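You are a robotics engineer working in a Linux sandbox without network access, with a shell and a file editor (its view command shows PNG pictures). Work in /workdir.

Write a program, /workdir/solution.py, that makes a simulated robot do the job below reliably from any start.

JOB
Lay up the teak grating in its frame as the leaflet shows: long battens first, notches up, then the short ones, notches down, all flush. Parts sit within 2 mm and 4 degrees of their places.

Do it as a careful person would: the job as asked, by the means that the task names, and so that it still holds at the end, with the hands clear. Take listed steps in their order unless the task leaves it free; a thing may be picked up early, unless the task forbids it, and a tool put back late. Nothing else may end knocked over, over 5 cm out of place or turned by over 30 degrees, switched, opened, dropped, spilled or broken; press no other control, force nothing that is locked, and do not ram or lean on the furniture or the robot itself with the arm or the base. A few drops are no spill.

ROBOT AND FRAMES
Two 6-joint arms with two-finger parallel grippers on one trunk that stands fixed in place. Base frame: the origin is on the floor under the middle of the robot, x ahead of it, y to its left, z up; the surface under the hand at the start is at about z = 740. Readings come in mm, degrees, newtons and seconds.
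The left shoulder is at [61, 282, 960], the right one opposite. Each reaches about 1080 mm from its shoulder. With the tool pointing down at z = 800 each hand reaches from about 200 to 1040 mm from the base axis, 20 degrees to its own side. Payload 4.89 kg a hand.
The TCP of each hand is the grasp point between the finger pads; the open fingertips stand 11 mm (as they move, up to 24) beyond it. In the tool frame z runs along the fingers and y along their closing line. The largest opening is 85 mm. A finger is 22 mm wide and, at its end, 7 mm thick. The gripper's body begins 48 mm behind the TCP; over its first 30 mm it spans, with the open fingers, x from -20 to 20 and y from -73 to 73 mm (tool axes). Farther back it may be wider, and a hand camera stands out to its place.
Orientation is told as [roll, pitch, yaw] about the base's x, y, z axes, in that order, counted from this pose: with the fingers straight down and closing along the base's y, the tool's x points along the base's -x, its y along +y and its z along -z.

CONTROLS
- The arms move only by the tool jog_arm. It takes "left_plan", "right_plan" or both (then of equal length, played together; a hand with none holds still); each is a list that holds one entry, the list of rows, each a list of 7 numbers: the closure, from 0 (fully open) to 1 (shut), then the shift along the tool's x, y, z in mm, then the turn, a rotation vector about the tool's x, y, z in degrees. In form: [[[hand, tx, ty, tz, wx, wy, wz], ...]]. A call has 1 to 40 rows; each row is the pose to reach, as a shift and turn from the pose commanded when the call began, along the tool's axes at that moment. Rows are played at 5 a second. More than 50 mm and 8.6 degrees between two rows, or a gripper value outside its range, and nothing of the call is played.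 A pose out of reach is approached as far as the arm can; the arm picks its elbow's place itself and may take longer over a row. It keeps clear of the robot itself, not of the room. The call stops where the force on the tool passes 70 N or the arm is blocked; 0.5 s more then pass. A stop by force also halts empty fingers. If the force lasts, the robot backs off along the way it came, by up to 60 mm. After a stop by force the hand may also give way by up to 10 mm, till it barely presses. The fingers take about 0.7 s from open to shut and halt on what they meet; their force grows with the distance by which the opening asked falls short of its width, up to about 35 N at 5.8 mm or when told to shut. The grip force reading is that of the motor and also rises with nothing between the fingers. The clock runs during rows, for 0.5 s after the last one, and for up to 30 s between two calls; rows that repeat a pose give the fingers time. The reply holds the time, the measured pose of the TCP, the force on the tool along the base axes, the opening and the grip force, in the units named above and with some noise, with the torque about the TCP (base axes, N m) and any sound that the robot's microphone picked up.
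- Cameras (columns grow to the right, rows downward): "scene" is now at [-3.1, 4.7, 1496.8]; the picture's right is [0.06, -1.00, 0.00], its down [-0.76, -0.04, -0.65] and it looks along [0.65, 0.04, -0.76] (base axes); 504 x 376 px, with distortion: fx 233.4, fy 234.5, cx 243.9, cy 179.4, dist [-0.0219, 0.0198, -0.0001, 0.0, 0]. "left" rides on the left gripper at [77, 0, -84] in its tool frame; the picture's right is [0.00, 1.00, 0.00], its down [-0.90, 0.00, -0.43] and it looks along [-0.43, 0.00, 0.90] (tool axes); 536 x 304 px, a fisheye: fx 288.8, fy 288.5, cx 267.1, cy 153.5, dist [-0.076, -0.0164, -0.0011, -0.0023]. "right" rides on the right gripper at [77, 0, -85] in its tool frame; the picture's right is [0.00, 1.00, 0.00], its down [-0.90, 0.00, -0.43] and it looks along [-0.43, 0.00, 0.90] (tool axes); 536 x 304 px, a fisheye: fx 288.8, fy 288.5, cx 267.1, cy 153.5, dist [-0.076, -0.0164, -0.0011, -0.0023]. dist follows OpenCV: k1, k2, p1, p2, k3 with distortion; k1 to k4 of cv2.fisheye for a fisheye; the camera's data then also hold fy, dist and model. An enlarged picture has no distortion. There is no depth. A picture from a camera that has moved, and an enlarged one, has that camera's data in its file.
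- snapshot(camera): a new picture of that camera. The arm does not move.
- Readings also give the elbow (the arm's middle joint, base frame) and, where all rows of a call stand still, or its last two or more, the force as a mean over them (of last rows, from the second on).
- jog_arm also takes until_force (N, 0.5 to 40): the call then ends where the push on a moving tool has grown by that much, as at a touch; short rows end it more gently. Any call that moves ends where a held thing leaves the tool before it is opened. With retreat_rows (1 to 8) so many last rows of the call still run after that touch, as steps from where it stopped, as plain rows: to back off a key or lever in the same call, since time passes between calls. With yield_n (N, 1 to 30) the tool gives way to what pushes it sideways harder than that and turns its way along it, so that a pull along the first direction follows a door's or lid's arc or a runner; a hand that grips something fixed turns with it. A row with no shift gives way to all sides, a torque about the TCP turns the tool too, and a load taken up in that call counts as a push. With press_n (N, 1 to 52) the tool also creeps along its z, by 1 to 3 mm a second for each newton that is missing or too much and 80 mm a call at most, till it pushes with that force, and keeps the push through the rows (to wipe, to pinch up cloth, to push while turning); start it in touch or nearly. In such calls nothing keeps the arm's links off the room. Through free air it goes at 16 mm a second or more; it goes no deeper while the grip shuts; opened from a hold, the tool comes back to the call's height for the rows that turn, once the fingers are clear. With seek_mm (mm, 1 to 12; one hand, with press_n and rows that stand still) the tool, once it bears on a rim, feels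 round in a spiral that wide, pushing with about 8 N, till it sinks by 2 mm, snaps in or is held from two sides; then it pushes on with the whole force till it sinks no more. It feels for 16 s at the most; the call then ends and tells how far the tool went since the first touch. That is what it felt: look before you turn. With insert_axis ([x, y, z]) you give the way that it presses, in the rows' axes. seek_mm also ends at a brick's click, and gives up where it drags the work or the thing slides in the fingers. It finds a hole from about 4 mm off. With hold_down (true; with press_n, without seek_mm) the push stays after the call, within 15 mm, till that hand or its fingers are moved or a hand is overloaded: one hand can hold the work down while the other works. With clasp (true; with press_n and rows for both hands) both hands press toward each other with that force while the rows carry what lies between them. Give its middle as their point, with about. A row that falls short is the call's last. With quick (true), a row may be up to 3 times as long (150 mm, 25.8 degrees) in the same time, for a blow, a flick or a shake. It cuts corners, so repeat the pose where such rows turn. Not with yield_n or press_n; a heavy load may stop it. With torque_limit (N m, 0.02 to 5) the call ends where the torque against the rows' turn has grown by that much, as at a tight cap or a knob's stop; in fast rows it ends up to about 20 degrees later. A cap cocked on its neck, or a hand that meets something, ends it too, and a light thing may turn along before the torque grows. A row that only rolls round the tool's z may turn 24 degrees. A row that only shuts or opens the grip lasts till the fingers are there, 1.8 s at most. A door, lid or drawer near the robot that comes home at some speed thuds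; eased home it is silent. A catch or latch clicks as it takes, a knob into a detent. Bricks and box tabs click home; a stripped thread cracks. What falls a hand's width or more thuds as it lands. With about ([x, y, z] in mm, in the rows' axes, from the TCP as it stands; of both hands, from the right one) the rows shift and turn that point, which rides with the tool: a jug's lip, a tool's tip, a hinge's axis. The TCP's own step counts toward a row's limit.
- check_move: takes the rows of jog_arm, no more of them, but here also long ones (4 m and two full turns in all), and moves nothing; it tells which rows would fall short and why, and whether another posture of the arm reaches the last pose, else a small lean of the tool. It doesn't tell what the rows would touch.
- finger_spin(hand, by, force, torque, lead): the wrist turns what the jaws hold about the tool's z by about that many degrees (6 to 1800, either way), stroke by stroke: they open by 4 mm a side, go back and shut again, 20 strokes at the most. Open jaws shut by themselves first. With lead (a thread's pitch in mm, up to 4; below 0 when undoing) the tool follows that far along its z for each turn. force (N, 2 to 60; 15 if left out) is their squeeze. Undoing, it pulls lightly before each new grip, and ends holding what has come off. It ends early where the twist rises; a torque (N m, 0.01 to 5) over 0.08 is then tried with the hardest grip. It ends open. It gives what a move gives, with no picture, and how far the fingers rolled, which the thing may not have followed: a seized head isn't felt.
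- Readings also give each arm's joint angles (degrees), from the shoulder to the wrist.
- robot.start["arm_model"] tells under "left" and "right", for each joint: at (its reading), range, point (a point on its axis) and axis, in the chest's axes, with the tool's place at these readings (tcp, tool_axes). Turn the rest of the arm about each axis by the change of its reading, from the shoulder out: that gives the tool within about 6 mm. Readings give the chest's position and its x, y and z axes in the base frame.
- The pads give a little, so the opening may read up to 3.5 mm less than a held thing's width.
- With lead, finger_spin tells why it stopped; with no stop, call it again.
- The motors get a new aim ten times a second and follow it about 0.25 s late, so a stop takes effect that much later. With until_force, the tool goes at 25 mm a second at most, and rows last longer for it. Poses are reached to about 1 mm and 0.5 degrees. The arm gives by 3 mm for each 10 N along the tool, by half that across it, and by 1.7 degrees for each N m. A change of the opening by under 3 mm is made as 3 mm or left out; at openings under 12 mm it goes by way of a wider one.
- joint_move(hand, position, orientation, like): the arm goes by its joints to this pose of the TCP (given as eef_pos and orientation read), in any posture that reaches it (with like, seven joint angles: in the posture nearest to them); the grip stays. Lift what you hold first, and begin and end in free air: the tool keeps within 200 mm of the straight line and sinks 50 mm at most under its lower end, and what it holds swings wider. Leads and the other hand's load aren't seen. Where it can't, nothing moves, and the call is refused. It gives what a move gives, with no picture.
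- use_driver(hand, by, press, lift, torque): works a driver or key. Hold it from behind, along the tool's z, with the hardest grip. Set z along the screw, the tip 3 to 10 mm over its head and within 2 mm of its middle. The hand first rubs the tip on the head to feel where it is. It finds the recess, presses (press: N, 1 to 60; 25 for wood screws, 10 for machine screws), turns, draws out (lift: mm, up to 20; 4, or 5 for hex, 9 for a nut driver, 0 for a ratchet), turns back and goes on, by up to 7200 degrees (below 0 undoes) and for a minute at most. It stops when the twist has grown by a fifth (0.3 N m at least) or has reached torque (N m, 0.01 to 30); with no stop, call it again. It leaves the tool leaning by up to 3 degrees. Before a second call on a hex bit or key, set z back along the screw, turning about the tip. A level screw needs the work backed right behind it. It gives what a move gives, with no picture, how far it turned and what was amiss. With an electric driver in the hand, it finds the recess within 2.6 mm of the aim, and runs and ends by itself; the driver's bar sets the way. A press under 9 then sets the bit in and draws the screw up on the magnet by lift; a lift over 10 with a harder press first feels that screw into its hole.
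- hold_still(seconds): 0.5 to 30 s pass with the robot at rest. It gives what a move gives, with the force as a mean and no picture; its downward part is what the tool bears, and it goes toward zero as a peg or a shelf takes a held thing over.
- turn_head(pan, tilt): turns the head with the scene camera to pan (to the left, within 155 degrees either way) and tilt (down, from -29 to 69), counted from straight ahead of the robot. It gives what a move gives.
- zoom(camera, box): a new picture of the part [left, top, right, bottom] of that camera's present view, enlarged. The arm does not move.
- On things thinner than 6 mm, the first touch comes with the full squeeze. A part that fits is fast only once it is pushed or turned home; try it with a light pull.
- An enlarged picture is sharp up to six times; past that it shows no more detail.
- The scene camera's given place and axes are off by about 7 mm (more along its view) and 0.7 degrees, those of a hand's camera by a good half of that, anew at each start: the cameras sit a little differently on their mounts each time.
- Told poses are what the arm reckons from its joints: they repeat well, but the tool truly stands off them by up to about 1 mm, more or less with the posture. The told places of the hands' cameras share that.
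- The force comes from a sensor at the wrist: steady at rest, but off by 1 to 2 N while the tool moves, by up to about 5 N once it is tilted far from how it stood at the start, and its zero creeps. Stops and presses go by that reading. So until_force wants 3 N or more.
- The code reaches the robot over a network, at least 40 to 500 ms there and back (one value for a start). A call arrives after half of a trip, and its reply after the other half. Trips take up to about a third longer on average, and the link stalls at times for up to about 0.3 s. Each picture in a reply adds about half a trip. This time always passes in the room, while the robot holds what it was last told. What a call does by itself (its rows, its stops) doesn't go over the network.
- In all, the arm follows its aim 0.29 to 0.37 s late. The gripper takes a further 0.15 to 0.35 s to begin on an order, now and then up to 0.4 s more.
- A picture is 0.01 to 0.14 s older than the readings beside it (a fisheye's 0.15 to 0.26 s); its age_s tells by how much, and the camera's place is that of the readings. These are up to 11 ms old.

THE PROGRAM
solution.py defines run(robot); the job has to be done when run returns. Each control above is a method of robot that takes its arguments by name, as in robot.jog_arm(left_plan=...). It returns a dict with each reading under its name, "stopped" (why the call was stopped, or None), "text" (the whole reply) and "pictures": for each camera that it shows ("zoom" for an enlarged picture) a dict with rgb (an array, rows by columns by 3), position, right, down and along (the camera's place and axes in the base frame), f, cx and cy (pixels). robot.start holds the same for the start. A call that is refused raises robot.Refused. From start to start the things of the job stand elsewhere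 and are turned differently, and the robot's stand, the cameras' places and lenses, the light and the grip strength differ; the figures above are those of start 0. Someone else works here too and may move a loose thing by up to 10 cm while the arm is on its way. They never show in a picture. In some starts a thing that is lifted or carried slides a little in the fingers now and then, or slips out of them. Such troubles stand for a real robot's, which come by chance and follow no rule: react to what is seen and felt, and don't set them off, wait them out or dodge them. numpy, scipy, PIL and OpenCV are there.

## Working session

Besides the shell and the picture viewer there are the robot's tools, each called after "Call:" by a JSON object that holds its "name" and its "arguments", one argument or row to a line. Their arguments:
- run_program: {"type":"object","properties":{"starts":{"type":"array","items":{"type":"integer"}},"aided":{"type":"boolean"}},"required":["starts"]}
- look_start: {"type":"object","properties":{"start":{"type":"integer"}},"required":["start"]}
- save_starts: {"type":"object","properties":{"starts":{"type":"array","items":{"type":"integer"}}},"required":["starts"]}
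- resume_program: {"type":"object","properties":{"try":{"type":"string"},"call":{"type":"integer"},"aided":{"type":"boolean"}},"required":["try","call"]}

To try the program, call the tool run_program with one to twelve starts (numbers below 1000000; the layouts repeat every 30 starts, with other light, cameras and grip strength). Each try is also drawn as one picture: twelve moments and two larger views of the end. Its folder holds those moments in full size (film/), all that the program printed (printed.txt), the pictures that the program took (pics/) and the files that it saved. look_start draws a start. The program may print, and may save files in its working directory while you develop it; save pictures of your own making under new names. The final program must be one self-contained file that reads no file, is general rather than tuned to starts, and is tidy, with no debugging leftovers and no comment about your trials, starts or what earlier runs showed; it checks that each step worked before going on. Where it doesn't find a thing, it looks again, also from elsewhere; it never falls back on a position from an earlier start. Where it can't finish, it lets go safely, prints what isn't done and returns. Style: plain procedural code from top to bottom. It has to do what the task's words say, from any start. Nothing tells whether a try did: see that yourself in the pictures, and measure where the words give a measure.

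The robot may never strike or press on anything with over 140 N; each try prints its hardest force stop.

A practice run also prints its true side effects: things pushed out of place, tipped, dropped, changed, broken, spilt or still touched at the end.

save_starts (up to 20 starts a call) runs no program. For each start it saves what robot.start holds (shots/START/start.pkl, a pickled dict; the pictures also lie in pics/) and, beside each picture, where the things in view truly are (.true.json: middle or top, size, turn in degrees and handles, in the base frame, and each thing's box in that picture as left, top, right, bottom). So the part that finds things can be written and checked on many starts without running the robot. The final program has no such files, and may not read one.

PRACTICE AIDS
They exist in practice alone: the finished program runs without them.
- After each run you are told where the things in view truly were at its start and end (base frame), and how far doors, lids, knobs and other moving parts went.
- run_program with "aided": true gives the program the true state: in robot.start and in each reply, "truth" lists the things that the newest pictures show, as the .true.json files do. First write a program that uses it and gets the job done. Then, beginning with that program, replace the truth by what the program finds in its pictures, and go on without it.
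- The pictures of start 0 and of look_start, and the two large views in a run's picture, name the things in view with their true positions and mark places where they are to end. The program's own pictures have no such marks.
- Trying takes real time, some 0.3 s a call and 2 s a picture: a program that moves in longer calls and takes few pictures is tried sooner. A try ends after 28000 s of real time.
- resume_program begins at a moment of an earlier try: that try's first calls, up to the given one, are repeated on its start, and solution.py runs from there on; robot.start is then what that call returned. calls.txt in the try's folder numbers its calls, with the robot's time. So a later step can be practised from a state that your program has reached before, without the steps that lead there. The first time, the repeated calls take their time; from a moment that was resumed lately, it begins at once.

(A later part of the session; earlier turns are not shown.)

Call:
{"name": "run_program", "arguments": {
  "starts": [12,43,50,46,53,39,52,44]
}}

```text
start 12: the program ran to its end; ended at 627 s after 276 calls; force stops 0; side effects: none; picture: runs/009_start12/film.png
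truly, at the start (base frame, mm): grating frame middle [655.0, 0.0, 754.0], turned -90.0 degrees; long batten middle [535.0, 418.0, 748.0], turned 68.0 degrees; long batten middle [634.0, 343.0, 748.0], turned -81.0 degrees; long batten middle [747.0, 367.0, 748.0], turned -89.0 degrees; long batten middle [794.0, 338.0, 748.0], turned -88.0 degrees; short batten middle [599.0, -196.0, 748.0], turned -4.0 degrees; short batten middle [658.0, -267.0, 748.0], turned -1.0 degrees; short batten middle [716.0, -313.0, 748.0], turned 174.0 degrees; short batten middle [705.0, -385.0, 748.0], turned -12.0 degrees; short batten middle [626.0, -510.0, 748.0], turned -44.0 degrees; leaflet middle [944.0, -382.0, 873.0], turned -92.0 degrees; leaflet middle [921.0, 300.0, 873.0], turned 90.0 degrees
truly, at the end (base frame, mm): grating frame middle [655.0, 0.0, 754.0], turned -90.0 degrees; long batten middle [715.0, 0.0, 757.0], turned 90.0 degrees; long batten middle [595.0, -1.0, 757.0], turned -90.0 degrees; long batten middle [675.0, 0.0, 757.0], turned -90.0 degrees; long batten middle [635.0, -1.0, 757.0], turned -90.0 degrees; short batten middle [655.0, 80.0, 757.0], turned 0.0 degrees; short batten middle [655.0, -80.0, 757.0], turned 0.0 degrees; short batten middle [655.0, -41.0, 757.0], turned -180.0 degrees; short batten middle [655.0, 39.0, 757.0], turned 0.0 degrees; short batten middle [655.0, -1.0, 757.0], turned 0.0 degrees; leaflet middle [944.0, -382.0, 873.0], turned -92.0 degrees
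 -5.9 from guess [0.3  0.77 0.08] q 1.0 end 0.28 0.02 True offset 20
  in hand [ 0.1   0.12 -0.05 -0.    0.   -0.02] 0.89 [1. 5.] frame [-0.29  0.23 -0.23 -0.06  0.19 -0.09] 0.87
  far    [-1.58 -0.   15.99  0.    2.64  0.28] F [ 1.2  0.5 -0. ] T [0.14 0.1  0.18] 16.0
  near   [-0.26  0.23 11.   -0.19  0.54  0.09] F [ 1.5  0.2 -0.4] T [-0.02  0.09  0.06] 16.0
  press  [-0.07  0.16  7.77 -0.09  0.34  0.09] F [-1.1  1.6  8.5] T [-0.02  0.02  0.04] 16.0
  wiggle [-0.14  0.16  7.78 -0.09  0.04  0.09] F [-2.3  1.2 12.9] T [-0.08  0.11  0.05] 16.0
  wiggle [-0.14  0.16  7.78 -0.09  0.04  0.09] F [-2.5  1.1 12.9] T [-0.06  0.08  0.03] 16.0
   !! right 512 [635.4 -40.9 788.9] [ 0.1  0.  -6.4  0.   0.1  0. ] 21.6 
   !! right 514 [635.4 -41.5 805. ] [-0.02 -0.61  5.8  -0.   -0.   -0.  ] 21.6 
  pressed [-0.1 -0.1] 0.0
   frame_in [654.84  -1.44] -89.9 0.76
 survey right 0 []
   frame_in [654.73  -1.03] -90.0 0.79
 survey right 1 []
   frame_in [585.03 -22.1 ] -179.8 0.41
 survey right 2 []
   frame_in [ 654.63 -138.44] -90.0 0.3
   frame_in [649.42 -43.62] -179.9 0.45
 survey right 3 [('short', 657, -268, -1)]
short right 547 seen [ 659.45 -267.18] -1.4 from guess [2.   0.81 0.03] q 1.0 end 0.28 0.13 True offset 40
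   !! right 555 [ 619.9 -266.1  816.9] [-0.18  0.16  0.4   0.1   0.3   0.01] 0.0 stopped in row 4 (right hand): the held thing left the tool; the commanded pose is now the
   frame_in [654.47 -24.31] -89.9 0.44
   frame_in [654.38  -1.64] -90.0 0.79
 survey right 0 []
   frame_in [655.1   -1.11] -89.9 0.77
 survey right 1 []
   frame_in [584.41 -21.66] 179.8 0.41
 survey right 2 []
   frame_in [ 648.24 -144.1 ] -97.1 0.17
   frame_in [649.49 -43.46] 180.0 0.46
 survey right 3 [('short', 652, -269, 0)]
short right 579 seen [ 654.04 -268.01] -0.2 from guess [1.82 1.12 0.03] q 0.99 end 0.28 0.14 True offset 40
  in hand [ 0.45 -0.59  0.14  0.    0.18 -0.22] 0.83 [1. 5.] frame [ 0.3  -0.18 -0.58  0.05  0.28  0.13] 0.83
  far    [-1.19 -0.24 16.08 -0.28  2.43 -0.14] F [ 0.6  0.4 -0.7] T [-0.05  0.11  0.04] 16.0
  near   [ 0.37 -0.15 11.41 -0.07  0.23 -0.24] F [ 1.2 -0.6 -0.2] T [0.08 0.2  0.03] 16.0
  press  [ 0.76  0.07  1.11 -0.08  0.23 -0.14] F [-2.  -1.5 10.9] T [-0.06  0.43  0.07] 16.0
  wiggle [ 0.85  0.31  1.15 -0.07  0.03  0.06] F [-0.2 -2.4 13.4] T [ 0.04  0.14 -0.09] 16.0
   !! right 609 [615.8 -80.7 781.3] [ 0.2 -0.1 -6.4 -0.   0.   0. ] 21.6 
   !! right 611 [614.7 -80.7 804.6] [ 1.12 -0.01  6.2  -0.    0.    0.  ] 21.6 
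  pressed [-0.4 -0.2] 0.0

start 43: the program ran to its end; ended at 601 s after 289 calls; force stops 0; side effects: none; picture: runs/009_start43/film.png
truly, at the start (base frame, mm): grating frame middle [605.0, 50.0, 754.0], turned -90.0 degrees; long batten middle [504.0, 392.0, 748.0], turned -92.0 degrees; long batten middle [565.0, 388.0, 748.0], turned -91.0 degrees; long batten middle [625.0, 373.0, 748.0], turned -98.0 degrees; long batten middle [733.0, 367.0, 748.0], turned -85.0 degrees; short batten middle [762.0, -112.0, 748.0], turned -93.0 degrees; short batten middle [551.0, -158.0, 748.0], turned 4.0 degrees; short batten middle [648.0, -247.0, 748.0], turned 2.0 degrees; short batten middle [678.0, -348.0, 748.0], turned -6.0 degrees; short batten middle [568.0, -456.0, 748.0], turned -171.0 degrees; leaflet middle [871.0, 350.0, 873.0], turned 90.0 degrees
truly, at the end (base frame, mm): grating frame middle [606.0, 49.0, 754.0], turned -90.0 degrees; long batten middle [666.0, 49.0, 757.0], turned -90.0 degrees; long batten middle [586.0, 49.0, 757.0], turned -90.0 degrees; long batten middle [626.0, 49.0, 757.0], turned -90.0 degrees; long batten middle [546.0, 49.0, 757.0], turned -90.0 degrees; short batten middle [702.0, -74.0, 773.0], turned -141.0 degrees; short batten middle [605.0, 129.0, 757.0], turned 0.0 degrees; short batten middle [530.0, -5.0, 773.0], turned 0.0 degrees; short batten middle [606.0, 89.0, 757.0], turned 0.0 degrees; short batten middle [606.0, 49.0, 757.0], turned -180.0 degrees
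.5  -0.42 12.1  -0.18  0.52 -0.07] F [-0.   0.4  1.4] T [-0.05 -0.1   0.03] 16.0
  press  [0.11 0.44 9.16 0.02 0.12 0.02] F [-0.9  1.4  8.3] T [-0.02 -0.28  0.08] 16.0
  wiggle [0.21 0.6  8.93 0.02 0.32 0.12] F [-1.7  1.  12.7] T [-0.04 -0.2   0.12] 16.0
  wiggle [ 0.51  0.46  9.06  0.22  0.12 -0.09] F [-1.8  0.8 13. ] T [-0.07 -0.08  0.14] 16.0
  in hand [-0.06 -0.06 -0.12  0.   -0.6  -0.42] 0.84 [1. 5.] frame [-0.2   0.26 -0.12  0.05 -0.02  0.  ] 0.79
  far    [-0.63 -1.12 16.45 -0.29  2.47 -0.36] F [-0.8  0.2  0.7] T [-0.07 -0.16 -0.01] 16.0
  near   [-0.22 -0.87 11.85 -0.17  0.17 -0.08] F [-1.2 -0.   0.7] T [-0.02 -0.22  0.01] 16.0
  press  [-0.02  0.18  8.91 -0.06 -0.23  0.21] F [-0.1  2.4  8.1] T [-0.05 -0.29  0.16] 16.0
  wiggle [0.37 0.56 8.21 0.03 0.37 0.11] F [-1.4  0.9 12.8] T [-0.03 -0.21  0.22] 16.0
  wiggle [ 0.68  0.27  8.24  0.13  0.17 -0.1 ] F [-0.9  1.6 13.3] T [-0.04 -0.06  0.14] 16.0
   !! right 514 [568.    8.9 794.7] [ 0.11 -0.1  -6.39 -0.   -0.1  -0.  ] 22.0 
   !! right 515 [567.    7.8 805.2] [ 0.56 -1.11  5.86  0.46  0.    0.5 ] 22.0 
  pressed [7.9 5.1] 16.0
  pressed [4.7 4.6] 16.0
   frame_in [604.71  48.11] -89.9 0.73
 survey right 0 [('short', 712, -59, 39)]
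   frame_in [605.53  47.85] -90.0 0.71
 survey right 1 [('short', 712, -59, 39)]
short right 551 seen [716.72 -64.01] 40.0 from guess [ 0.91 -7.17  1.1 ] q 0.35 end 0.29 0.29 False offset 40
   frame_in [605.13  48.52] -89.8 0.73
 survey right 0 [('short', 712, -59, 39)]
   frame_in [605.44  48.05] -89.8 0.72
 survey right 1 [('short', 712, -59, 39)]
short right 563 seen [715.74 -64.63] 40.1 from guess [-0.67 -7.34  1.04] q 0.32 end 0.29 0.29 False offset 80
   frame_in [604.53  48.19] -90.0 0.72
 survey right 0 [('short', 707, -63, 39)]
   frame_in [605.34  48.06] -89.9 0.72
 survey right 1 [('short', 707, -63, 39)]
short right 574 seen [706.75 -70.31] 38.8 from guess [-4.65 -6.03  0.02] q 0.41 end 0.28 0.27 True offset 80
   frame_in [604.83  48.43] -89.9 0.72
 survey right 0 [('short', 710, -60, 39)]
   frame_in [605.74  47.59] -90.0 0.75
 survey right 1 [('short', 710, -60, 39)]
short right 586 seen [712.98 -67.4 ] 39.9 from guess [-2.2  -7.86  1.17] q 0.31 end 0.29 0.29 False offset 40
   frame_in [604.49  48.  ] -89.9 0.74
 survey right 0 [('short', 711, -60, 39)]
   frame_in [605.5   48.15] -89.8 0.75
 survey right 1 [('short', 711, -60, 39)]
short right 598 seen [713.62 -64.56] 38.8 from guess [-0.9  -5.71 -0.16] q 0.4 end 0.29 nan False offset 20
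Not done: short

start 50: the program ran to its end; ended at 283 s after 145 calls; force stops 0; side effects: none; picture: runs/009_start50/film.png
truly, at the start (base frame, mm): grating frame middle [605.0, 0.0, 754.0], turned -90.0 degrees; long batten middle [469.0, 367.0, 748.0], turned -105.0 degrees; long batten middle [562.0, 324.0, 748.0], turned -95.0 degrees; long batten middle [664.0, 319.0, 748.0], turned 91.0 degrees; long batten middle [745.0, 349.0, 748.0], turned -92.0 degrees; short batten middle [616.0, -214.0, 748.0], turned 8.0 degrees; short batten middle [672.0, -282.0, 748.0], turned 1.0 degrees; short batten middle [642.0, -321.0, 748.0], turned 3.0 degrees; short batten middle [607.0, -364.0, 748.0], turned -1.0 degrees; short batten middle [609.0, -472.0, 748.0], turned -38.0 degrees; leaflet middle [871.0, 300.0, 873.0], turned 90.0 degrees
truly, at the end (base frame, mm): grating frame middle [605.0, 0.0, 754.0], turned -90.0 degrees; long batten middle [585.0, 0.0, 757.0], turned -90.0 degrees; long batten middle [561.0, 326.0, 748.0], turned -95.0 degrees; long batten middle [625.0, 0.0, 757.0], turned -90.0 degrees; long batten middle [545.0, 0.0, 757.0], turned -90.0 degrees; short batten middle [616.0, -214.0, 748.0], turned 8.0 degrees; short batten middle [672.0, -282.0, 748.0], turned 1.0 degrees; short batten middle [642.0, -321.0, 748.0], turned 3.0 degrees; short batten middle [607.0, -364.0, 748.0], turned -1.0 degrees; short batten middle [609.0, -472.0, 748.0], turned -38.0 degrees
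6 -0.04  0.25] 0.88
  far    [-1.2  -0.5  15.55  0.08  2.54 -0.03] F [ 0.3  0.6 -0.3] T [0.02 0.07 0.04] 16.0
  near   [-0.12 -0.42 11.22  0.08  0.14 -0.12] F [0.1 0.9 0.5] T [ 0.04  0.01 -0.06] 16.0
  press  [ 0.37 -0.55 -0.67  0.08 -0.16 -0.02] F [-0.8 -0.5  7.9] T [-0.14  0.1  -0.  ] 16.0
  pressed [-0.4 -0.5] 0.0
long left 167 seen [561.42 326.32] 84.6 from guess [ 1.89 -1.28 -0.12] q 0.81 end 0.32 0.15 True offset 60
   frame_in [603.52   0.18] -89.9 0.89
 survey left 0 [('long', 663, 319, 91), ('long', 561, 325, 85)]
   frame_in [604.82  -0.69] -89.7 0.89
 survey left 1 [('long', 560, 324, 85), ('long', 662, 319, 91)]
long left 179 seen [663.39 318.78] 91.1 from guess [-0.05 -1.21  0.04] q 0.91 end 0.31 0.05 True offset 60
  in hand [ 0.12 -0.07 -0.87 -0.04 -0.25 -0.26] 0.87 [ 0.74 35.  ] frame [-0.55  0.08  0.09 -0.37 -0.1  -0.04] 0.92
  far    [-0.66 -0.42 16.16 -0.08  2.45 -0.21] F [0.1 0.2 0.1] T [ 0.01  0.05 -0.01] 16.0
  near   [-0.41 -0.31 11.25 -0.17  0.14  0.07] F [ 0.1 -0.2  0.2] T [-0.01  0.07 -0.09] 16.0
  press  [-0.23 -0.16 -0.63  0.03 -0.15  0.07] F [-1.2 -2.9  9.6] T [ 0.03 -0.06 -0.11] 16.0
  pressed [-0.4 -0.4] 0.0
long left 223 seen [561.87 324.54] -95.2 from guess [-0.19  1.39  0.03] q 0.94 end 0.3 0.24 True offset 100
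   frame_in [603.8    0.15] -89.9 0.86
 survey left 0 [('long', 561, 325, 85)]
   frame_in [604.53  -0.67] -89.8 0.89
 survey left 1 [('long', 560, 324, 85)]
long left 235 seen [561.22 324.86] 84.7 from guess [ 0.74 -0.73 -0.03] q 0.96 end 0.34 0.22 True offset 100
   frame_in [604.49   0.36] -89.7 0.87
 survey left 0 [('long', 561, 325, 85)]
   frame_in [604.78  -0.25] -89.9 0.88
 survey left 1 [('long', 561, 324, 85)]
long left 247 seen [561.7  322.41] -95.2 from guess [1.99 0.8  0.05] q 0.8 end 0.31 0.15 True offset 60
   frame_in [603.47   0.  ] -89.9 0.84
 survey left 0 [('long', 561, 325, 85)]
   frame_in [604.84  -1.17] -89.7 0.85
 survey left 1 [('long', 560, 324, 85)]
long left 259 seen [561.3 326.4] 84.9 from guess [ 2.57 -0.95  0.17] q 0.81 end 0.32 0.17 True offset 60
   frame_in [604.88   0.64] -89.7 0.87
 survey left 0 [('long', 561, 325, 85)]
   frame_in [603.74   2.65] -89.9 0.87
 survey left 1 [('long', 560, 327, 85)]
long left 271 seen [561.92 324.53] -95.3 from guess [2.03 1.89 0.11] q 0.98 end nan nan True offset 20
   !! left 277 [563.9 344.6 812.1] [ 0.17 -0.02  0.1  -0.1   0.3  -0.17] 0.0 stopped in row 4 (left hand): the held thing left the tool; the commanded pose is now the 
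Not done: long

start 46: the program ran to its end; ended at 730 s after 359 calls; force stops 0; side effects: none; picture: runs/009_start46/film.png
truly, at the start (base frame, mm): grating frame middle [543.0, 129.0, 754.0], turned 0.0 degrees; long batten middle [458.0, 465.0, 748.0], turned 82.0 degrees; long batten middle [513.0, 406.0, 748.0], turned -89.0 degrees; long batten middle [587.0, 409.0, 748.0], turned -92.0 degrees; long batten middle [657.0, 534.0, 748.0], turned -105.0 degrees; short batten middle [473.0, -83.0, 748.0], turned -6.0 degrees; short batten middle [584.0, -169.0, 748.0], turned -1.0 degrees; short batten middle [484.0, -220.0, 748.0], turned -172.0 degrees; short batten middle [533.0, -272.0, 748.0], turned 2.0 degrees; short batten middle [534.0, -390.0, 748.0], turned -132.0 degrees; leaflet middle [821.0, 400.0, 873.0], turned 90.0 degrees; leaflet middle [829.0, -226.0, 873.0], turned -98.0 degrees
truly, at the end (base frame, mm): grating frame middle [545.0, 128.0, 754.0], turned 0.0 degrees; long batten middle [545.0, 149.0, 757.0], turned 180.0 degrees; long batten middle [545.0, 68.0, 757.0], turned 0.0 degrees; long batten middle [545.0, 109.0, 757.0], turned 0.0 degrees; long batten middle [545.0, 188.0, 757.0], turned 0.0 degrees; short batten middle [473.0, -83.0, 748.0], turned -6.0 degrees; short batten middle [465.0, 129.0, 757.0], turned 90.0 degrees; short batten middle [505.0, 129.0, 757.0], turned -90.0 degrees; short batten middle [585.0, 128.0, 757.0], turned 90.0 degrees; short batten middle [545.0, 128.0, 757.0], turned -90.0 degrees; leaflet middle [829.0, -226.0, 873.0], turned -98.0 degrees
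0.1 0.83
 survey left 1 []
   frame_in [484.24 129.1 ] -0.1 0.48
 survey left 2 []
 survey left 3 []
   frame_in [486.78 127.29] -0.1 0.43
   frame_in [548.82 126.91] -0.4 0.59
 survey left 4 []
   frame_in [546.82 127.73] -0.3 0.78
 survey left 5 []
   frame_in [547.44 127.35] -0.5 0.7
 survey right 0 []
   frame_in [547.77 126.77] -0.4 0.76
 survey right 1 []
 survey right 2 []
   frame_in [542.58  19.87] -3.5 0.2
 survey right 3 []
   frame_in [489.28 127.28] -0.6 0.47
   frame_in [548.55 126.76] -0.5 0.61
 survey right 4 []
   frame_in [547.95 128.04] -0.7 0.73
 survey right 5 []
   frame_in [545.62 128.12] -0.1 0.8
 survey left 0 []
   frame_in [546.33 128.16] -0.1 0.82
 survey left 1 []
   frame_in [484.39 129.28] -0.1 0.47
 survey left 2 []
 survey left 3 []
   frame_in [487.68 127.42] -0.1 0.46
   frame_in [547.86 127.11] -0.2 0.63
 survey left 4 []
   frame_in [546.71 127.94] -0.2 0.77
 survey left 5 []
   frame_in [547.45 127.34] -0.5 0.7
 survey right 0 []
   frame_in [547.16 126.83] -0.4 0.77
 survey right 1 []
 survey right 2 []
   frame_in [541.32  19.5 ] -3.7 0.22
 survey right 3 []
   frame_in [489.94 127.14] -0.4 0.51
 survey right 4 []
   frame_in [547.3  127.38] -0.6 0.66
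 survey right 5 []
   frame_in [546.73 127.97] -0.2 0.8
 survey left 0 []
   frame_in [545.64 127.9 ] -0.1 0.82
 survey left 1 []
   frame_in [484.14 129.3 ] 0.1 0.46
 survey left 2 []
 survey left 3 []
   frame_in [487.3  127.31] -0.1 0.44
   frame_in [547.35 126.91] -0.3 0.73
 survey left 4 []
   frame_in [546.29 127.79] -0.2 0.77
 survey left 5 []
   frame_in [547.61 127.04] -0.6 0.73
 survey right 0 []
   frame_in [547.76 126.84] -0.4 0.75
 survey right 1 [('short', 464, -84, 173)]
short right 681 seen [464.09 -83.82] -6.8 from guess [0.07 0.12 0.06] q 0.86 end 0.34 0.35 True offset 40
   frame_in [547.79 126.75] -0.7 0.72
 survey right 0 []
   frame_in [547.58 126.65] -0.5 0.76
 survey right 1 []
 survey right 2 []
   frame_in [544.38  20.57] -1.9 0.24
 survey right 3 []
   frame_in [489.49 127.01] -0.4 0.48
   frame_in [548.28 126.65] -0.5 0.63
 survey right 4 []
   frame_in [547.68 127.67] -0.6 0.72
 survey right 5 []
   frame_in [546.44 128.19] -0.1 0.81
 survey left 0 []
   frame_in [546.   128.04] -0.1 0.82
 survey left 1 []
   frame_in [483.75 129.44] 0.0 0.44
 survey left 2 []
 survey left 3 []
   frame_in [487.13 127.4 ] -0.1 0.43
   frame_in [548.04 127.27] -0.1 0.58
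 survey left 4 []
   frame_in [546.94 127.82] -0.3 0.75
 survey left 5 []
Not done: short

start 53: the program ran to its end; ended at 614 s after 290 calls; force stops 0; side effects: none; picture: runs/009_start53/film.png
truly, at the start (base frame, mm): grating frame middle [547.0, 111.0, 754.0], turned -169.0 degrees; long batten middle [473.0, 504.0, 748.0], turned 79.0 degrees; long batten middle [545.0, 405.0, 748.0], turned -91.0 degrees; long batten middle [588.0, 403.0, 748.0], turned 89.0 degrees; long batten middle [657.0, 492.0, 748.0], turned 99.0 degrees; short batten middle [558.0, -119.0, 748.0], turned -175.0 degrees; short batten middle [574.0, -163.0, 748.0], turned -1.0 degrees; short batten middle [497.0, -214.0, 748.0], turned 2.0 degrees; short batten middle [552.0, -278.0, 748.0], turned -173.0 degrees; short batten middle [548.0, -365.0, 748.0], turned -23.0 degrees; leaflet middle [821.0, 400.0, 873.0], turned 90.0 degrees; leaflet middle [832.0, -243.0, 873.0], turned -91.0 degrees; winch handle middle [975.0, 411.0, 797.0], turned 90.0 degrees; handle rest middle [975.0, 410.0, 754.0], turned 90.0 degrees
truly, at the end (base frame, mm): grating frame middle [548.0, 111.0, 754.0], turned -169.0 degrees; long batten middle [537.0, 170.0, 757.0], turned -169.0 degrees; long batten middle [560.0, 52.0, 757.0], turned 11.0 degrees; long batten middle [552.0, 91.0, 757.0], turned -169.0 degrees; long batten middle [544.0, 131.0, 757.0], turned -169.0 degrees; short batten middle [509.0, 103.0, 757.0], turned -79.0 degrees; short batten middle [627.0, 126.0, 757.0], turned 101.0 degrees; short batten middle [548.0, 111.0, 757.0], turned 101.0 degrees; short batten middle [587.0, 119.0, 757.0], turned -79.0 degrees; short batten middle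 [470.0, 96.0, 757.0], turned 101.0 degrees; leaflet middle [832.0, -243.0, 873.0], turned -91.0 degrees
  0.    0.  ] 16.0
  press  [ 0.01 -0.07  0.15  0.1   0.15 -0.02] F [-0.8  2.6  8.1] T [ 0.02  0.11 -0.03] 16.0
  pressed [ 0.2 -0.1] 0.0
short right 461 seen [ 553.6  -277.32] 7.5 from guess [0.93 1.17 0.06] q 0.99 end 0.28 0.12 True offset 40
  in hand [-1.82  0.26 -0.16 -0.04 -0.01 -0.15] 0.98 [1. 5.] frame [ 0.12 -0.04 -0.39  0.13  0.17  0.12] 0.8
  far    [-1.58 -0.78 16.32 -0.22  2.62 -0.21] F [ 0.3  0.9 -0.2] T [-0.11  0.04  0.01] 16.0
  near   [-0.3   0.37 13.09  0.29  0.52  0.09] F [-0.1  2.   2.9] T [-0.01  0.21 -0.11] 16.0
  near   [ 0.44 -0.49 10.82 -0.01 -0.28 -0.1 ] F [-0.4  0.8 -0.1] T [-0.09  0.05  0.01] 16.0
  press  [ 0.4  -0.42  8.79 -0.11 -0.38 -0.1 ] F [-1.3  2.9  8.8] T [-0.08 -0.    0.  ] 16.0
  wiggle [ 0.38 -0.44  8.92 -0.21 -0.58 -0.1 ] F [ 1.1  0.8 12.3] T [-0.09 -0.09 -0.02] 16.0
  wiggle [ 0.32 -0.37  8.62 -0.11  0.02 -0.  ] F [ 0.3  2.1 13.7] T [-0.1 -0.1 -0.2] 16.0
   !! right 498 [594.6  82.1 789.4] [ 0.   0.  -6.3 -0.  -0.   0. ] 22.1 
   !! right 500 [594.3  81.1 803.4] [ 0.93  0.48  7.3  -0.5   0.5   0.  ] 22.1 
  pressed [0.1 0.1] 0.0
   frame_in [552.9  118.78] 0.8 0.25
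   frame_in [547.13 110.76] 11.1 0.81
 survey right 0 []
   frame_in [548.63 110.42] 11.2 0.71
 survey right 1 []
 survey right 2 []
   frame_in [555.1   82.45] -3.5 0.24
 survey right 3 [('short', 574, -164, -1)]
short right 530 seen [ 575.85 -163.14] -1.0 from guess [1.74 1.02 0.05] q 0.97 end 0.29 0.19 True offset 40
   frame_in [547.46 110.49] 11.0 0.71
 survey right 0 []
   frame_in [547.55 110.3 ] 11.1 0.72
 survey right 1 []
 survey right 2 []
   frame_in [556.74  81.24] -4.2 0.21
 survey right 3 [('short', 574, -164, -1)]
short right 549 seen [ 574.76 -163.03] -1.0 from guess [0.97 1.12 0.05] q 1.0 end 0.29 0.25 True offset 80
   frame_in [547.63 110.44] 11.0 0.71
 survey right 0 []
   frame_in [548.38 110.62] 11.3 0.72
 survey right 1 []
 survey right 2 []
   frame_in [548.55  90.14] 0.1 0.31
 survey right 3 [('short', 574, -164, -1)]
short right 568 seen [ 574.6  -163.02] -1.0 from guess [1.07 1.32 0.02] q 1.0 end 0.29 0.1 True offset 40
  in hand [ 0.56  0.46  0.2   0.01 -0.31 -0.09] 0.86 [ 0.6 10. ] frame [ 0.41 -0.2  -0.33  0.2   0.16  0.09] 0.81
  far    [-0.89 -0.34 16.9  -0.15  2.69  0.16] F [ 0.3  0.4 -0.2] T [-0.05  0.03  0.  ] 16.0
  near   [ 0.12  0.02 11.29 -0.15  0.39 -0.04] F [1.3 0.5 0.1] T [-0.06  0.05 -0.01] 16.0
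  press  [ 0.28  0.26  0.46 -0.15  0.29 -0.04] F [-0.4  3.1  8.8] T [-0.07  0.02 -0.04] 16.0
  pressed [0.  0.1] 0.0

start 39: the program ran to its end; ended at 594 s after 245 calls; force stops 0; side effects: none; picture: runs/009_start39/film.png
truly, at the start (base frame, mm): grating frame middle [505.0, 50.0, 754.0], turned -90.0 degrees; long batten middle [400.0, 448.0, 748.0], turned -111.0 degrees; long batten middle [498.0, 350.0, 748.0], turned -93.0 degrees; long batten middle [561.0, 386.0, 748.0], turned -78.0 degrees; long batten middle [634.0, 408.0, 748.0], turned 96.0 degrees; short batten middle [455.0, -153.0, 748.0], turned 2.0 degrees; short batten middle [513.0, -225.0, 748.0], turned 176.0 degrees; short batten middle [529.0, -268.0, 748.0], turned 3.0 degrees; short batten middle [508.0, -324.0, 748.0], turned -3.0 degrees; short batten middle [467.0, -455.0, 748.0], turned -67.0 degrees; leaflet middle [771.0, 350.0, 873.0], turned 90.0 degrees; leaflet middle [769.0, -313.0, 873.0], turned -92.0 degrees; winch handle middle [925.0, 361.0, 797.0], turned 90.0 degrees; handle rest middle [925.0, 360.0, 754.0], turned 90.0 degrees; winch pawl middle [895.0, -16.0, 750.0], turned 90.0 degrees; top ring middle [945.0, -125.0, 765.0], turned 90.0 degrees
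truly, at the end (base frame, mm): grating frame middle [505.0, 50.0, 754.0], turned -90.0 degrees; long batten middle [565.0, 49.0, 757.0], turned 90.0 degrees; long batten middle [445.0, 49.0, 757.0], turned -90.0 degrees; long batten middle [485.0, 49.0, 757.0], turned -90.0 degrees; long batten middle [525.0, 49.0, 757.0], turned 90.0 degrees; short batten middle [505.0, 129.0, 757.0], turned 0.0 degrees; short batten middle [505.0, -31.0, 757.0], turned -180.0 degrees; short batten middle [505.0, 89.0, 757.0], turned 0.0 degrees; short batten middle [505.0, 49.0, 757.0], turned 0.0 degrees; short batten middle [505.0, 9.0, 757.0], turned 0.0 degrees; leaflet middle [769.0, -313.0, 873.0], turned -92.0 degrees
 ] T [-0.08  0.04 -0.03] 16.0
  press  [-0.13  0.62  0.79  0.12  0.2   0.07] F [-1.2 -1.8  9.9] T [-0.16  0.09 -0.02] 16.0
  pressed [-0.4 -0.4] 0.0
short right 447 seen [ 465.8  -453.51] 112.7 from guess [ 4.07 -0.49 -0.08] q 1.0 end 0.27 0.18 True offset 40
   frame_in [505.33  49.5 ] -90.0 0.75
 survey right 0 []
   frame_in [506.12  50.09] -90.1 0.78
 survey right 1 [('short', 468, -459, 113)]
short right 461 seen [ 466.89 -456.24] -67.2 from guess [-2.57  0.29  0.06] q 0.95 end 0.28 0.1 True offset 40
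  in hand [ 0.33  0.58  0.01 -0.07  0.45 -0.22] 0.85 [1. 5.] frame [ 0.24  0.16  0.01 -0.05  0.1   0.05] 0.8
  far    [-1.26 -0.09 16.29  0.13  2.8   0.07] F [ 0.4  0.5 -0.6] T [-0.05  0.06 -0.02] 16.0
  near   [ 0.62  0.23 13.72  0.04  0.6  -0.12] F [3.3 0.8 3.7] T [-0.15  0.32 -0.02] 16.0
  near   [ 1.16  0.41 12.19  0.24 -0.2  -0.12] F [2.8 1.5 4.2] T [-0.2   0.21 -0.03] 16.0
  press  [ 1.17  0.36  8.34  0.14 -0.7  -0.12] F [1.2 0.9 7.2] T [-0.2  -0.07 -0.03] 16.0
  wiggle [ 1.19  0.32  8.1   0.04 -0.5  -0.12] F [ 1.7  2.6 13.2] T [-0.22 -0.32 -0.27] 16.0
  wiggle [1.07 0.36 7.84 0.04 0.   0.08] F [ 6.5  1.9 14.3] T [-0.25 -0.28 -0.23] 16.0
   !! right 503 [466.2   9.2 788.9] [-0.1  0.1 -6.5  0.   0.  -0. ] 22.0 
   !! right 504 [462.5   8.1 803.8] [ 3.75 -1.1   6.87  0.    0.8   0.  ] 22.0 
  pressed [-0.2 -0.2] 0.0
   frame_in [505.18  49.28] -90.1 0.72
 survey right 0 []
   frame_in [506.11  49.62] -90.2 0.79
 survey right 1 []
   frame_in [434.9   28.81] -0.6 0.4
 survey right 2 []
   frame_in [500.41 -94.28] -92.9 0.21
   frame_in [500.08   8.01] 179.9 0.47
 survey right 3 [('short', 512, -225, 176)]
short right 540 seen [ 513.33 -224.03] -4.1 from guess [ 0.81  0.87 -0.1 ] q 1.0 end 0.27 0.09 True offset 40
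  in hand [ 0.36  0.34 -0.14 -0.03  0.32 -0.15] 0.81 [1. 5.] frame [ 0.2  -0.47 -0.61 -0.01  0.24 -0.04] 0.79
  far    [-1.3   0.24 15.7  -0.08  2.91 -0.12] F [ 0.9  0.7 -0.8] T [-0.13  0.12 -0.  ] 16.0
  near   [ 0.22  0.31 11.14 -0.27  0.41 -0.01] F [ 0.5  1.2 -0.6] T [-0.08  0.09 -0.05] 16.0
  press  [ 0.81  0.21  1.38 -0.17  0.21 -0.01] F [0.9 0.  8.4] T [-0.1  -0.13 -0.05] 16.0
  wiggle [ 0.83  0.24  1.49  0.13 -0.09 -0.01] F [-0.2  1.6 12.2] T [-0.17  0.15 -0.03] 16.0
  wiggle [ 0.08  0.34  1.46  0.13 -0.19 -0.01] F [ 2.7  2.6 10.2] T [-0.18 -0.15 -0.08] 16.0
   !! right 576 [464.5 -30.8 781.5] [-0.   0.  -6.3 -0.  -0.   0. ] 22.0 
   !! right 577 [463.1 -32.  805.3] [ 1.45 -1.24  5.38 -0.    0.5   0.  ] 22.0 
  pressed [-0.3 -0.1] 0.0

start 52: the program ran to its end; ended at 505 s after 252 calls; force stops 0; side effects: none; picture: runs/009_start52/film.png
truly, at the start (base frame, mm): grating frame middle [705.0, 100.0, 754.0], turned -90.0 degrees; long batten middle [601.0, 411.0, 748.0], turned -99.0 degrees; long batten middle [674.0, 449.0, 748.0], turned -82.0 degrees; long batten middle [751.0, 426.0, 748.0], turned -93.0 degrees; long batten middle [817.0, 454.0, 748.0], turned -86.0 degrees; short batten middle [752.0, -105.0, 748.0], turned -172.0 degrees; short batten middle [680.0, -164.0, 748.0], turned 2.0 degrees; short batten middle [766.0, -213.0, 748.0], turned 6.0 degrees; short batten middle [708.0, -277.0, 748.0], turned 0.0 degrees; short batten middle [654.0, -399.0, 748.0], turned 128.0 degrees
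truly, at the end (base frame, mm): grating frame middle [706.0, 100.0, 754.0], turned -90.0 degrees; long batten middle [726.0, 99.0, 757.0], turned -90.0 degrees; long batten middle [646.0, 100.0, 757.0], turned -90.0 degrees; long batten middle [686.0, 100.0, 757.0], turned -90.0 degrees; long batten middle [766.0, 100.0, 757.0], turned -90.0 degrees; short batten middle [706.0, 20.0, 757.0], turned 180.0 degrees; short batten middle [706.0, 180.0, 757.0], turned 0.0 degrees; short batten middle [706.0, 140.0, 757.0], turned 0.0 degrees; short batten middle [706.0, 100.0, 757.0], turned 0.0 degrees; short batten middle [705.0, 60.0, 757.0], turned -180.0 degrees
 survey right 0 [('short', 752, -105, 8)]
   frame_in [705.98  99.95] -90.2 0.77
 survey right 1 [('short', 752, -105, 8), ('short', 654, -400, 128)]
short right 385 seen [ 752.54 -105.84] 7.9 from guess [ 0.8  -0.53  0.24] q 1.0 end 0.27 0.26 True offset 80
   frame_in [705.45  76.7 ] -90.0 0.45
   frame_in [705.43  99.68] -90.0 0.78
 survey right 0 [('short', 751, -106, 8)]
   frame_in [707.33 100.61] -90.0 0.8
 survey right 1 [('short', 751, -106, 8), ('short', 654, -399, 128)]
short right 396 seen [ 753.35 -105.56] 7.8 from guess [ 2.12 -0.02 -0.14] q 0.99 end 0.27 0.18 True offset 40
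   frame_in [705.3   76.23] -90.0 0.46
   frame_in [705.28  99.28] -90.0 0.77
 survey right 0 [('short', 751, -106, 8)]
   frame_in [704.91  99.74] -90.0 0.78
 survey right 1 [('short', 751, -106, 8), ('short', 653, -400, 128)]
short right 408 seen [ 654.37 -399.58] -51.6 from guess [0.48 0.81 0.06] q 1.0 end 0.28 0.25 True offset 80
   frame_in [705.73  99.12] -90.2 0.78
 survey right 0 [('short', 752, -106, 8)]
   frame_in [706.39  99.83] -90.0 0.8
 survey right 1 [('short', 752, -106, 8), ('short', 654, -400, 128)]
short right 419 seen [ 654.64 -400.03] -51.6 from guess [0.19 0.61 0.07] q 1.0 end 0.28 0.1 True offset 40
  in hand [-0.68 -0.49 -0.09  0.02  0.54 -0.24] 0.97 [1. 5.] frame [ 0.27 -0.11  0.04 -0.02  0.23  0.06] 0.84
  far    [-0.94 -0.74 15.7  -0.22  2.61 -0.15] F [-0.4  0.2  0.6] T [-0.02 -0.05  0.  ] 16.1
  near   [-0.27  0.3  10.99 -0.01  0.41 -0.05] F [0.1 0.3 0.5] T [-0.01  0.02 -0.01] 16.1
  press  [-0.36  0.25  0.09 -0.01  0.41 -0.05] F [-1.6 -0.9  7.1] T [-0.04 -0.04 -0.03] 16.1
  pressed [-0.1 -0.3] 0.0
short right 459 seen [ 752.21 -105.6 ] 7.8 from guess [0.74 0.52 0.12] q 1.0 end 0.27 0.01 True offset 20
  in hand [ 1.45 -0.21  0.13  0.01  0.2   0.04] 0.93 [1. 5.] frame [ 0.03  0.19  0.11 -0.05  0.34 -0.22] 0.82
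  far    [-0.75 -0.24 15.72 -0.24  2.85  0.24] F [-0.3  1.1  0.4] T [ 0.04 -0.1   0.13] 16.1
  near   [-0.15  0.31 11.85 -0.14  0.55  0.05] F [-0.2  0.   0.2] T [ 0.01 -0.02  0.01] 16.1
  press  [ 0.3   0.15  8.09 -0.24  0.45  0.05] F [-1.7 -1.8  6.9] T [ 0.05 -0.01  0.  ] 16.1
  wiggle [ 0.41  0.17  8.28  0.06 -0.05  0.05] F [-2.8 -2.2 13. ] T [-0.09  0.14 -0.03] 16.1
  wiggle [ 0.4   0.17  8.35  0.06 -0.25  0.05] F [-0.3 -1.6 12.2] T [-0.17  0.12  0.01] 16.1
   !! right 490 [685.   19.6 789. ] [-0.1  0.1 -6.4 -0.   0.   0. ] 22.1 
   !! right 491 [684.1  19.5 804.7] [ 0.94 -0.14  5.99 -0.    0.    0.  ] 22.1 
  pressed [-0.2 -0.3] 0.0

start 44: the program ran to its end; ended at 497 s after 226 calls; force stops 0; side effects: none; picture: runs/009_start44/film.png
truly, at the start (base frame, mm): grating frame middle [508.0, 75.0, 754.0], turned 88.0 degrees; long batten middle [458.0, 377.0, 748.0], turned 75.0 degrees; long batten middle [539.0, 401.0, 748.0], turned -98.0 degrees; long batten middle [601.0, 365.0, 748.0], turned -85.0 degrees; long batten middle [683.0, 357.0, 748.0], turned -95.0 degrees; short batten middle [487.0, -154.0, 748.0], turned 10.0 degrees; short batten middle [507.0, -218.0, 748.0], turned 0.0 degrees; short batten middle [516.0, -292.0, 748.0], turned 2.0 degrees; short batten middle [654.0, -380.0, 748.0], turned 91.0 degrees; short batten middle [529.0, -457.0, 748.0], turned -149.0 degrees; leaflet middle [821.0, 350.0, 873.0], turned 90.0 degrees; leaflet middle [824.0, -327.0, 873.0], turned -93.0 degrees
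truly, at the end (base frame, mm): grating frame middle [508.0, 75.0, 754.0], turned 88.0 degrees; long batten middle [529.0, 74.0, 757.0], turned 88.0 degrees; long batten middle [568.0, 73.0, 757.0], turned -92.0 degrees; long batten middle [448.0, 77.0, 757.0], turned -92.0 degrees; long batten middle [489.0, 75.0, 757.0], turned -92.0 degrees; short batten middle [511.0, 155.0, 757.0], turned -2.0 degrees; short batten middle [510.0, 115.0, 757.0], turned -2.0 degrees; short batten middle [508.0, 75.0, 757.0], turned -2.0 degrees; short batten middle [506.0, -5.0, 757.0], turned -2.0 degrees; short batten middle [507.0, 35.0, 757.0], turned 178.0 degrees
28 0.02 True offset 40
  in hand [-0.62 -0.23 -0.13  0.04  0.18 -0.23] 0.95 [1. 5.] frame [ 0.48  0.37 -0.08  0.13  0.18 -0.04] 0.88
  far    [-1.25  0.33 16.32 -0.05  2.71  0.02] F [-0.4 -0.3 -0.8] T [ 0.03 -0.04  0.  ] 15.8
  near   [-0.27  0.18 11.71  0.26  0.51 -0.08] F [-0.1  0.4 -0.4] T [-0.03 -0.06  0.01] 15.8
  press  [-0.16  0.28  7.11  0.06  0.21 -0.08] F [-1.9 -1.8  9.5] T [-0.05 -0.02  0.02] 15.8
  wiggle [-0.18  0.38  7.15  0.06  0.01 -0.08] F [-2.8 -2.3 11.8] T [-0.06 -0.03  0.  ] 15.8
  wiggle [ 0.16  0.4   7.02  0.16 -0.09  0.02] F [-3.   0.6 11. ] T [-0.04 -0.06  0.01] 15.8
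   !! right 375 [469.8  75.5 788.5] [ 0.1 -0.  -6.4  0.  -0.  -0. ] 22.1 
   !! right 377 [469.8  74.8 805.7] [ 0.01 -0.73  5.4   0.   -0.   -0.  ] 22.1 
  pressed [-0.1 -0.2] 0.0
short right 393 seen [ 530.15 -456.73] 31.0 from guess [2.27 0.59 0.  ] q 1.0 end 0.27 0.08 True offset 40
  in hand [-1.41  0.11  0.13  0.08  0.61 -0.16] 0.93 [1. 5.] frame [-0.28  0.27  0.1   0.18  0.27  0.03] 0.83
  far    [-0.59 -0.45 17.49  0.1   2.49 -0.04] F [0.3 0.7 0.6] T [-0.01 -0.16  0.1 ] 15.8
  near   [ 0.67  0.35 11.93 -0.09 -0.11 -0.03] F [0.2 0.7 0.8] T [ 0.07 -0.05  0.02] 15.8
  press  [-0.04  0.36  8.43 -0.19 -0.11 -0.03] F [-1.1 -1.   7.6] T [-0.06  0.01  0.06] 15.8
  wiggle [ 0.04  0.34  8.33  0.21  0.19 -0.03] F [-2.2  0.8 11.9] T [-0.12 -0.06  0.  ] 15.8
  wiggle [ 0.05  0.35  8.57  0.01 -0.31 -0.03] F [-3.   0.9 14.2] T [-0.11 -0.12  0.01] 15.8
   !! right 429 [469.   35.5 789.3] [-0.   0.  -6.4 -0.  -0.  -0. ] 22.1 
   !! right 430 [469.3  34.8 805.4] [-0.22 -0.71  5.7  -0.    0.5   0.  ] 22.1 
  pressed [-0.2  0. ] 0.0
short right 446 seen [ 654.2  -379.63] 91.1 from guess [ 1.93 -0.45 -0.06] q 0.97 end 0.29 0.14 True offset 40
  in hand [-0.25 -0.03 -0.41  0.02 -0.01 -0.37] 0.89 [1. 5.] frame [-0.08  0.01 -0.01  0.2   0.35  0.02] 0.81
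  far    [-1.03 -0.06 15.48 -0.24  2.69 -0.17] F [-0.3  0.3 -0.6] T [ 0.04 -0.01  0.08] 15.8
  near   [ 0.54  0.27 11.17  0.07  0.49 -0.16] F [-1.1 -0.1 -0.6] T [ 0.01 -0.03  0.03] 15.8
  press  [ 0.49  0.26  1.11 -0.03  0.29 -0.16] F [-1.1 -0.8  6.6] T [-0.05 -0.13  0.02] 15.8
  wiggle [ 0.55  0.3   1.43  0.07 -0.31 -0.15] F [-0.3  0.6 12. ] T [-0.08  0.2   0.06] 15.8
  wiggle [ 0.47  0.34  1.19  0.07 -0.11  0.05] F [-0.8  0.1 12.3] T [-0.03  0.12 -0.11] 15.8
   !! right 480 [467.1  -4.5 782.5] [ 0.   0.  -6.3 -0.   0.  -0.1] 22.1 
   !! right 482 [465.9  -5.8 805.7] [ 1.19 -1.37  5.38 -0.    0.5   0.  ] 22.1 
  pressed [-0.1 -0.1] 0.0
```

```bash
cd /workdir; grep -v "frame_in\|^  far\|^  near\|wiggle\|^chest\|^head" runs/009_start43/printed.txt | cut -c1-170 | tail -n +7 | head -62; echo; grep -h "left the tool" runs/009*/printed.txt | cut -c1-80; grep -h "~~" runs/009*/printed.txt | head; echo; grep -H "in hand" runs/009*/printed.txt | awk '{print}' | python -c "
import sys,re
for l in sys.stdin:
    n=[float(x) for x in re.findall(r'-?\d+\.\d*',l.split('in hand')[1])]
    if abs(n[0])>1.5 or abs(n[2])>1.5 or abs(n[4])>1.3 or n[6]<0.7 or n[7]<0.6 or n[-1]<0.72: print(l[9:17],l.split('in hand')[1].strip())
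"
```

```text
 survey left 0 [('long', 564, 388, 89), ('long', 624, 372, 82), ('long', 732, 366, 95)]
 survey left 1 [('long', 732, 366, 95), ('long', 564, 388, 89), ('long', 503, 391, 88), ('long', 623, 372, 82)]
long left 61 seen [733.36 366.02] -84.7 from guess [0.46 1.21 0.02] q 0.88 end 0.3 0.06 True offset 60
  in hand [-0.58  0.07 -2.11 -0.07  1.24 -0.16] 0.95 [ 1. 28.] frame [ 0.18  0.26 -0.02  0.07  0.07  0.06] 0.87
  press  [ 0.48 -0.25 -0.76  0.06 -0.13 -0.2 ] F [-0.5 -1.6  7.3] T [-0.03 -0.14  0.01] 16.0
  pressed [-0.1 -0.2] 0.0
long left 103 seen [565.41 387.49] -90.6 from guess [ 0.12  1.14 -0.  ] q 0.91 end 0.28 0.02 True offset 60
  in hand [ 0.76 -0.05 -0.96  0.01 -0.3  -0.11] 0.88 [ 0.83 30.  ] frame [ 0.17  0.15  0.39  0.02 -0.06 -0.01] 0.89
  press  [ 0.3   0.33 -1.06 -0.01  0.06  0.06] F [ 1.4 -3.7 10.2] T [ 0.08 -0.02 -0.07] 16.0
  pressed [-0.2 -0.2] 0.0
long left 144 seen [624.57 371.98] -98.5 from guess [-0.3   1.16 -0.06] q 0.91 end 0.29 0.03 True offset 60
  in hand [-0.08  0.07 -0.4  -0.02 -0.46 -0.06] 0.9 [ 1. 30.] frame [-0.06  0.01  0.25 -0.07 -0.08 -0.01] 0.87
  press  [-0.13 -0.42 -0.54  0.15  0.13 -0.09] F [-1.6 -1.9  8.6] T [-0.   -0.18  0.03] 16.0
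  pressed [ 0.  -0.2] 0.0
long left 186 seen [504.12 391.15] -91.6 from guess [-0.12  0.71 -0.01] q 0.93 end 0.31 0.02 True offset 60
  in hand [ 0.06 -0.07 -1.05 -0.06  0.17 -0.15] 0.95 [ 0.93 30.  ] frame [ 0.36  0.4   0.05 -0.14 -0.06  0.06] 0.87
  press  [-0.51 -0.37 -0.66  0.08  0.52  0.06] F [-1.4 -3.6 10. ] T [ 0.02  0.04 -0.05] 16.0
  pressed [-0.1 -0.2] 0.0
 survey right 0 [('short', 676, -349, 174), ('short', 761, -113, 87)]
 survey right 1 [('short', 676, -349, 174), ('short', 761, -113, 87), ('short', 549, -159, 4), ('short', 565, -457, 9)]
short right 238 seen [ 551.44 -158.69] 3.9 from guess [2.32 0.45 0.03] q 1.0 end 0.28 0.07 True offset 40
  in hand [ 0.15 -0.25  0.04  0.02  0.45 -0.09] 0.84 [1. 5.] frame [-0.39 -1.04 -0.14 -0.06  0.09 -0.25] 0.84
  press  [0.38 0.3  0.02 0.23 0.3  0.17] F [-2.1 -1.1  8. ] T [-0.13 -0.06  0.02] 16.0
  pressed [-0.5 -0.5] 0.0
short right 279 seen [ 761.47 -111.26] 87.0 from guess [ 1.53 -0.47  0.04] q 1.0 end 0.28 0.1 True offset 40
   !! right 288 [576.  -43.3 817. ] [ -11.57 -132.72    0.5     0.      0.    -45.16] 0.0 stopped in row 10 (right hand): the held thing left the tool; the commanded pose
 survey right 0 [('short', 676, -349, 174)]
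 survey right 1 [('short', 676, -349, 174), ('short', 565, -457, 9)]
short right 303 seen [ 678.24 -348.07] -6.0 from guess [ 1.92  1.22 -0.02] q 0.99 end 0.28 0.11 True offset 40
  in hand [-0.35 -0.02 -0.08 -0.08  0.37 -0.16] 0.93 [1. 5.] frame [-0.26  0.15 -0.02  0.03  0.14  0.07] 0.83
  press  [ 0.77  0.23 -0.1  -0.22  0.3   0.04] F [-3.  -1.7  9.8] T [-0.13 -0.04  0.04] 16.0
  pressed [-0.2 -0.5] 0.0
short right 345 seen [ 567.92 -455.75] 8.6 from guess [ 3.28  0.67 -0.13] q 1.0 end 0.28 0.1 True offset 40
  in hand [-1.77 -0.4   0.18 -0.02  0.51 -0.34] 0.89 [0.8 5. ] frame [ 0.57  0.03 -0.03  0.02  0.21 -0.03] 0.85
  press  [ 0.22  0.    7.88 -0.22  0.13 -0.02] F [-2.6 -0.3  7. ] T [-0.19 -0.04  0.01] 16.0
   !! right 378 [566.6  49.4 788.9] [-0.   0.  -6.4 -0.   0.   0. ] 22.0 
   !! right 379 [566.7  48.6 804.7] [-0.01 -0.82  6.3   0.    0.5   0.  ] 22.0 
  pressed [-0.3 -0.3] 0.0
 survey right 0 []
 survey right 1 []
 survey right 2 []
 survey right 3 [('short', 647, -248, 2)]
short right 409 seen [ 648.38 -247.44] 2.1 from guess [1.4  0.25 0.06] q 0.99 end 0.28 0.09 True offset 40
  in hand [-0.34 -0.21 -0.43 -0.07 -0.84 -0.26] 0.87 [1. 5.] frame [-0.15  0.05 -0.03 -0.02  0.13  0.01] 0.79
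  press  [ 0.38  0.35 12.49  0.1   0.14  0.16] F [-1.8  0.2  7.6] T [-0.09 -0.09  0.05] 16.0
  in hand [ 0.52 -0.03 -0.85  0.   -1.59 -0.31] 0.79 [1. 5.] frame [-0.01  0.36 -0.03 -0.03  0.02  0.07] 0.81
  press  [ 0.18 -0.15 10.65  0.01 -0.56 -0.01] F [-1.9  2.6  9.6] T [ 0.03 -0.33  0.06] 16.0
  in hand [-0.03  0.03 -0.49  0.   -1.35  0.3 ] 0.77 [1. 5.] frame [ 0.46 -0.18  0.07 -0.    0.09  0.06] 0.83
  press  [0.11 0.44 9.16 0.02 0.12 0.02] F [-0.9  1.4  8.3] T [-0.02 -0.28  0.08] 16.0
  in hand [-0.06 -0.06 -0.12  0.   -0.6  -0.42] 0.84 [1. 5.] frame [-0.2   0.26 -0.12  0.05 -0.02  0.  ] 0.79
  press  [-0.02  0.18  8.91 -0.06 -0.23  0.21] F [-0.1  2.4  8.1] T [-0.05 -0.29  0.16] 16.0
   !! right 514 [568.    8.9 794.7] [ 0.11 -0.1  -6.39 -0.   -0.1  -0.  ] 22.0 
   !! right 515 [567.    7.8 805.2] [ 0.56 -1.11  5.86  0.46  0.    0.5 ] 22.0 
  pressed [7.9 5.1] 16.0
  pressed [4.7 4.6] 16.0
 survey right 0 [('short', 712, -59, 39)]
 survey right 1 [('short', 712, -59, 39)]
short right 551 seen [716.72 -64.01] 40.0 from guess [ 0.91 -7.17  1.1 ] q 0.35 end 0.29 0.29 False offset 40
 survey right 0 [('short', 712, -59, 39)]
 survey right 1 [('short', 712, -59, 39)]
short right 563 seen [715.74 -64.63] 40.1 from guess [-0.67 -7.34  1.04] q 0.32 end 0.29 0.29 False offset 80
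 survey right 0 [('short', 707, -63, 39)]

   !! right 555 [ 619.9 -266.1  816.9] [-0.18  0.16  0.4   0.1   0.3   0.01] 0.0
   !! right 288 [576.  -43.3 817. ] [ -11.57 -132.72    0.5     0.      0.    -4
   !! left 277 [563.9 344.6 812.1] [ 0.17 -0.02  0.1  -0.1   0.3  -0.17] 0.0 sto
   !! left 209 [434.4 395.3 812.3] [ -2.83 239.28  -0.5   -0.23  -0.02  60.65] 0

start12/ [-0.85  0.15 -0.05  0.01  0.   -0.12] 0.79 [ 0.5 30. ] frame [-0.07  0.26  0.02 -0.29 -0.05  0.08] 0.9
start12/ [-1.36 -0.4   0.74  0.    1.73 -0.16] 0.85 [1. 5.] frame [ 0.53  0.2  -0.18  0.03  0.18 -0.02] 0.84
start39/ [-1.64  0.02 -0.45 -0.06 -0.11 -0.02] 0.93 [ 0.97 30.  ] frame [ 0.68 -0.19 -0.08  0.06  0.06  0.06] 0.91
start39/ [ 0.34  0.02  0.45 -0.07  0.69 -0.45] 0.79 [0.4 5. ] frame [-0.39 -0.83 -0.27 -0.08  0.02 -0.12] 0.84
start43/ [-0.58  0.07 -2.11 -0.07  1.24 -0.16] 0.95 [ 1. 28.] frame [ 0.18  0.26 -0.02  0.07  0.07  0.06] 0.87
start43/ [-1.77 -0.4   0.18 -0.02  0.51 -0.34] 0.89 [0.8 5. ] frame [ 0.57  0.03 -0.03  0.02  0.21 -0.03] 0.85
start43/ [ 0.52 -0.03 -0.85  0.   -1.59 -0.31] 0.79 [1. 5.] frame [-0.01  0.36 -0.03 -0.03  0.02  0.07] 0.81
start43/ [-0.03  0.03 -0.49  0.   -1.35  0.3 ] 0.77 [1. 5.] frame [ 0.46 -0.18  0.07 -0.    0.09  0.06] 0.83
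start44/ [-0.17  0.19 -1.51 -0.03 -0.03 -0.12] 0.94 [ 0.97 30.  ] frame [-0.28  0.38  0.31 -0.05 -0.13 -0.08] 0.83
start46/ [-0.58 -0.39  0.35 -0.02  0.26 -0.24] 0.79 [0. 5.] frame [ 0.31 -0.06 -0.1  -0.14 -0.01 -0.04] 0.78
start46/ [ 0.21 -0.54  0.25 -0.01  0.29 -0.28] 0.85 [0. 5.] frame [ 0.5  -0.22 -0.11 -0.04  0.11  0.07] 0.79
start46/ [-0.24 -0.37  0.29  0.03  0.55 -0.25] 0.81 [0.4 5. ] frame [ 0.92  0.3  -0.6  -0.06 -0.14  0.09] 0.83
start50/ [-0.76  0.14 -3.19 -0.02  1.98 -0.16] 0.91 [ 1. 40.] frame [ 0.45  0.47  0.33 -0.06 -0.09 -0.07] 0.86
start52/ [ 1.71 -0.2   0.14  0.01  0.72 -0.1 ] 0.95 [ 0.9 10. ] frame [ 0.39  0.22  0.05  0.02  0.2  -0.11] 0.86
start53/ [-1.82  0.26 -0.16 -0.04 -0.01 -0.15] 0.98 [1. 5.] frame [ 0.12 -0.04 -0.39  0.13  0.17  0.12] 0.8
```

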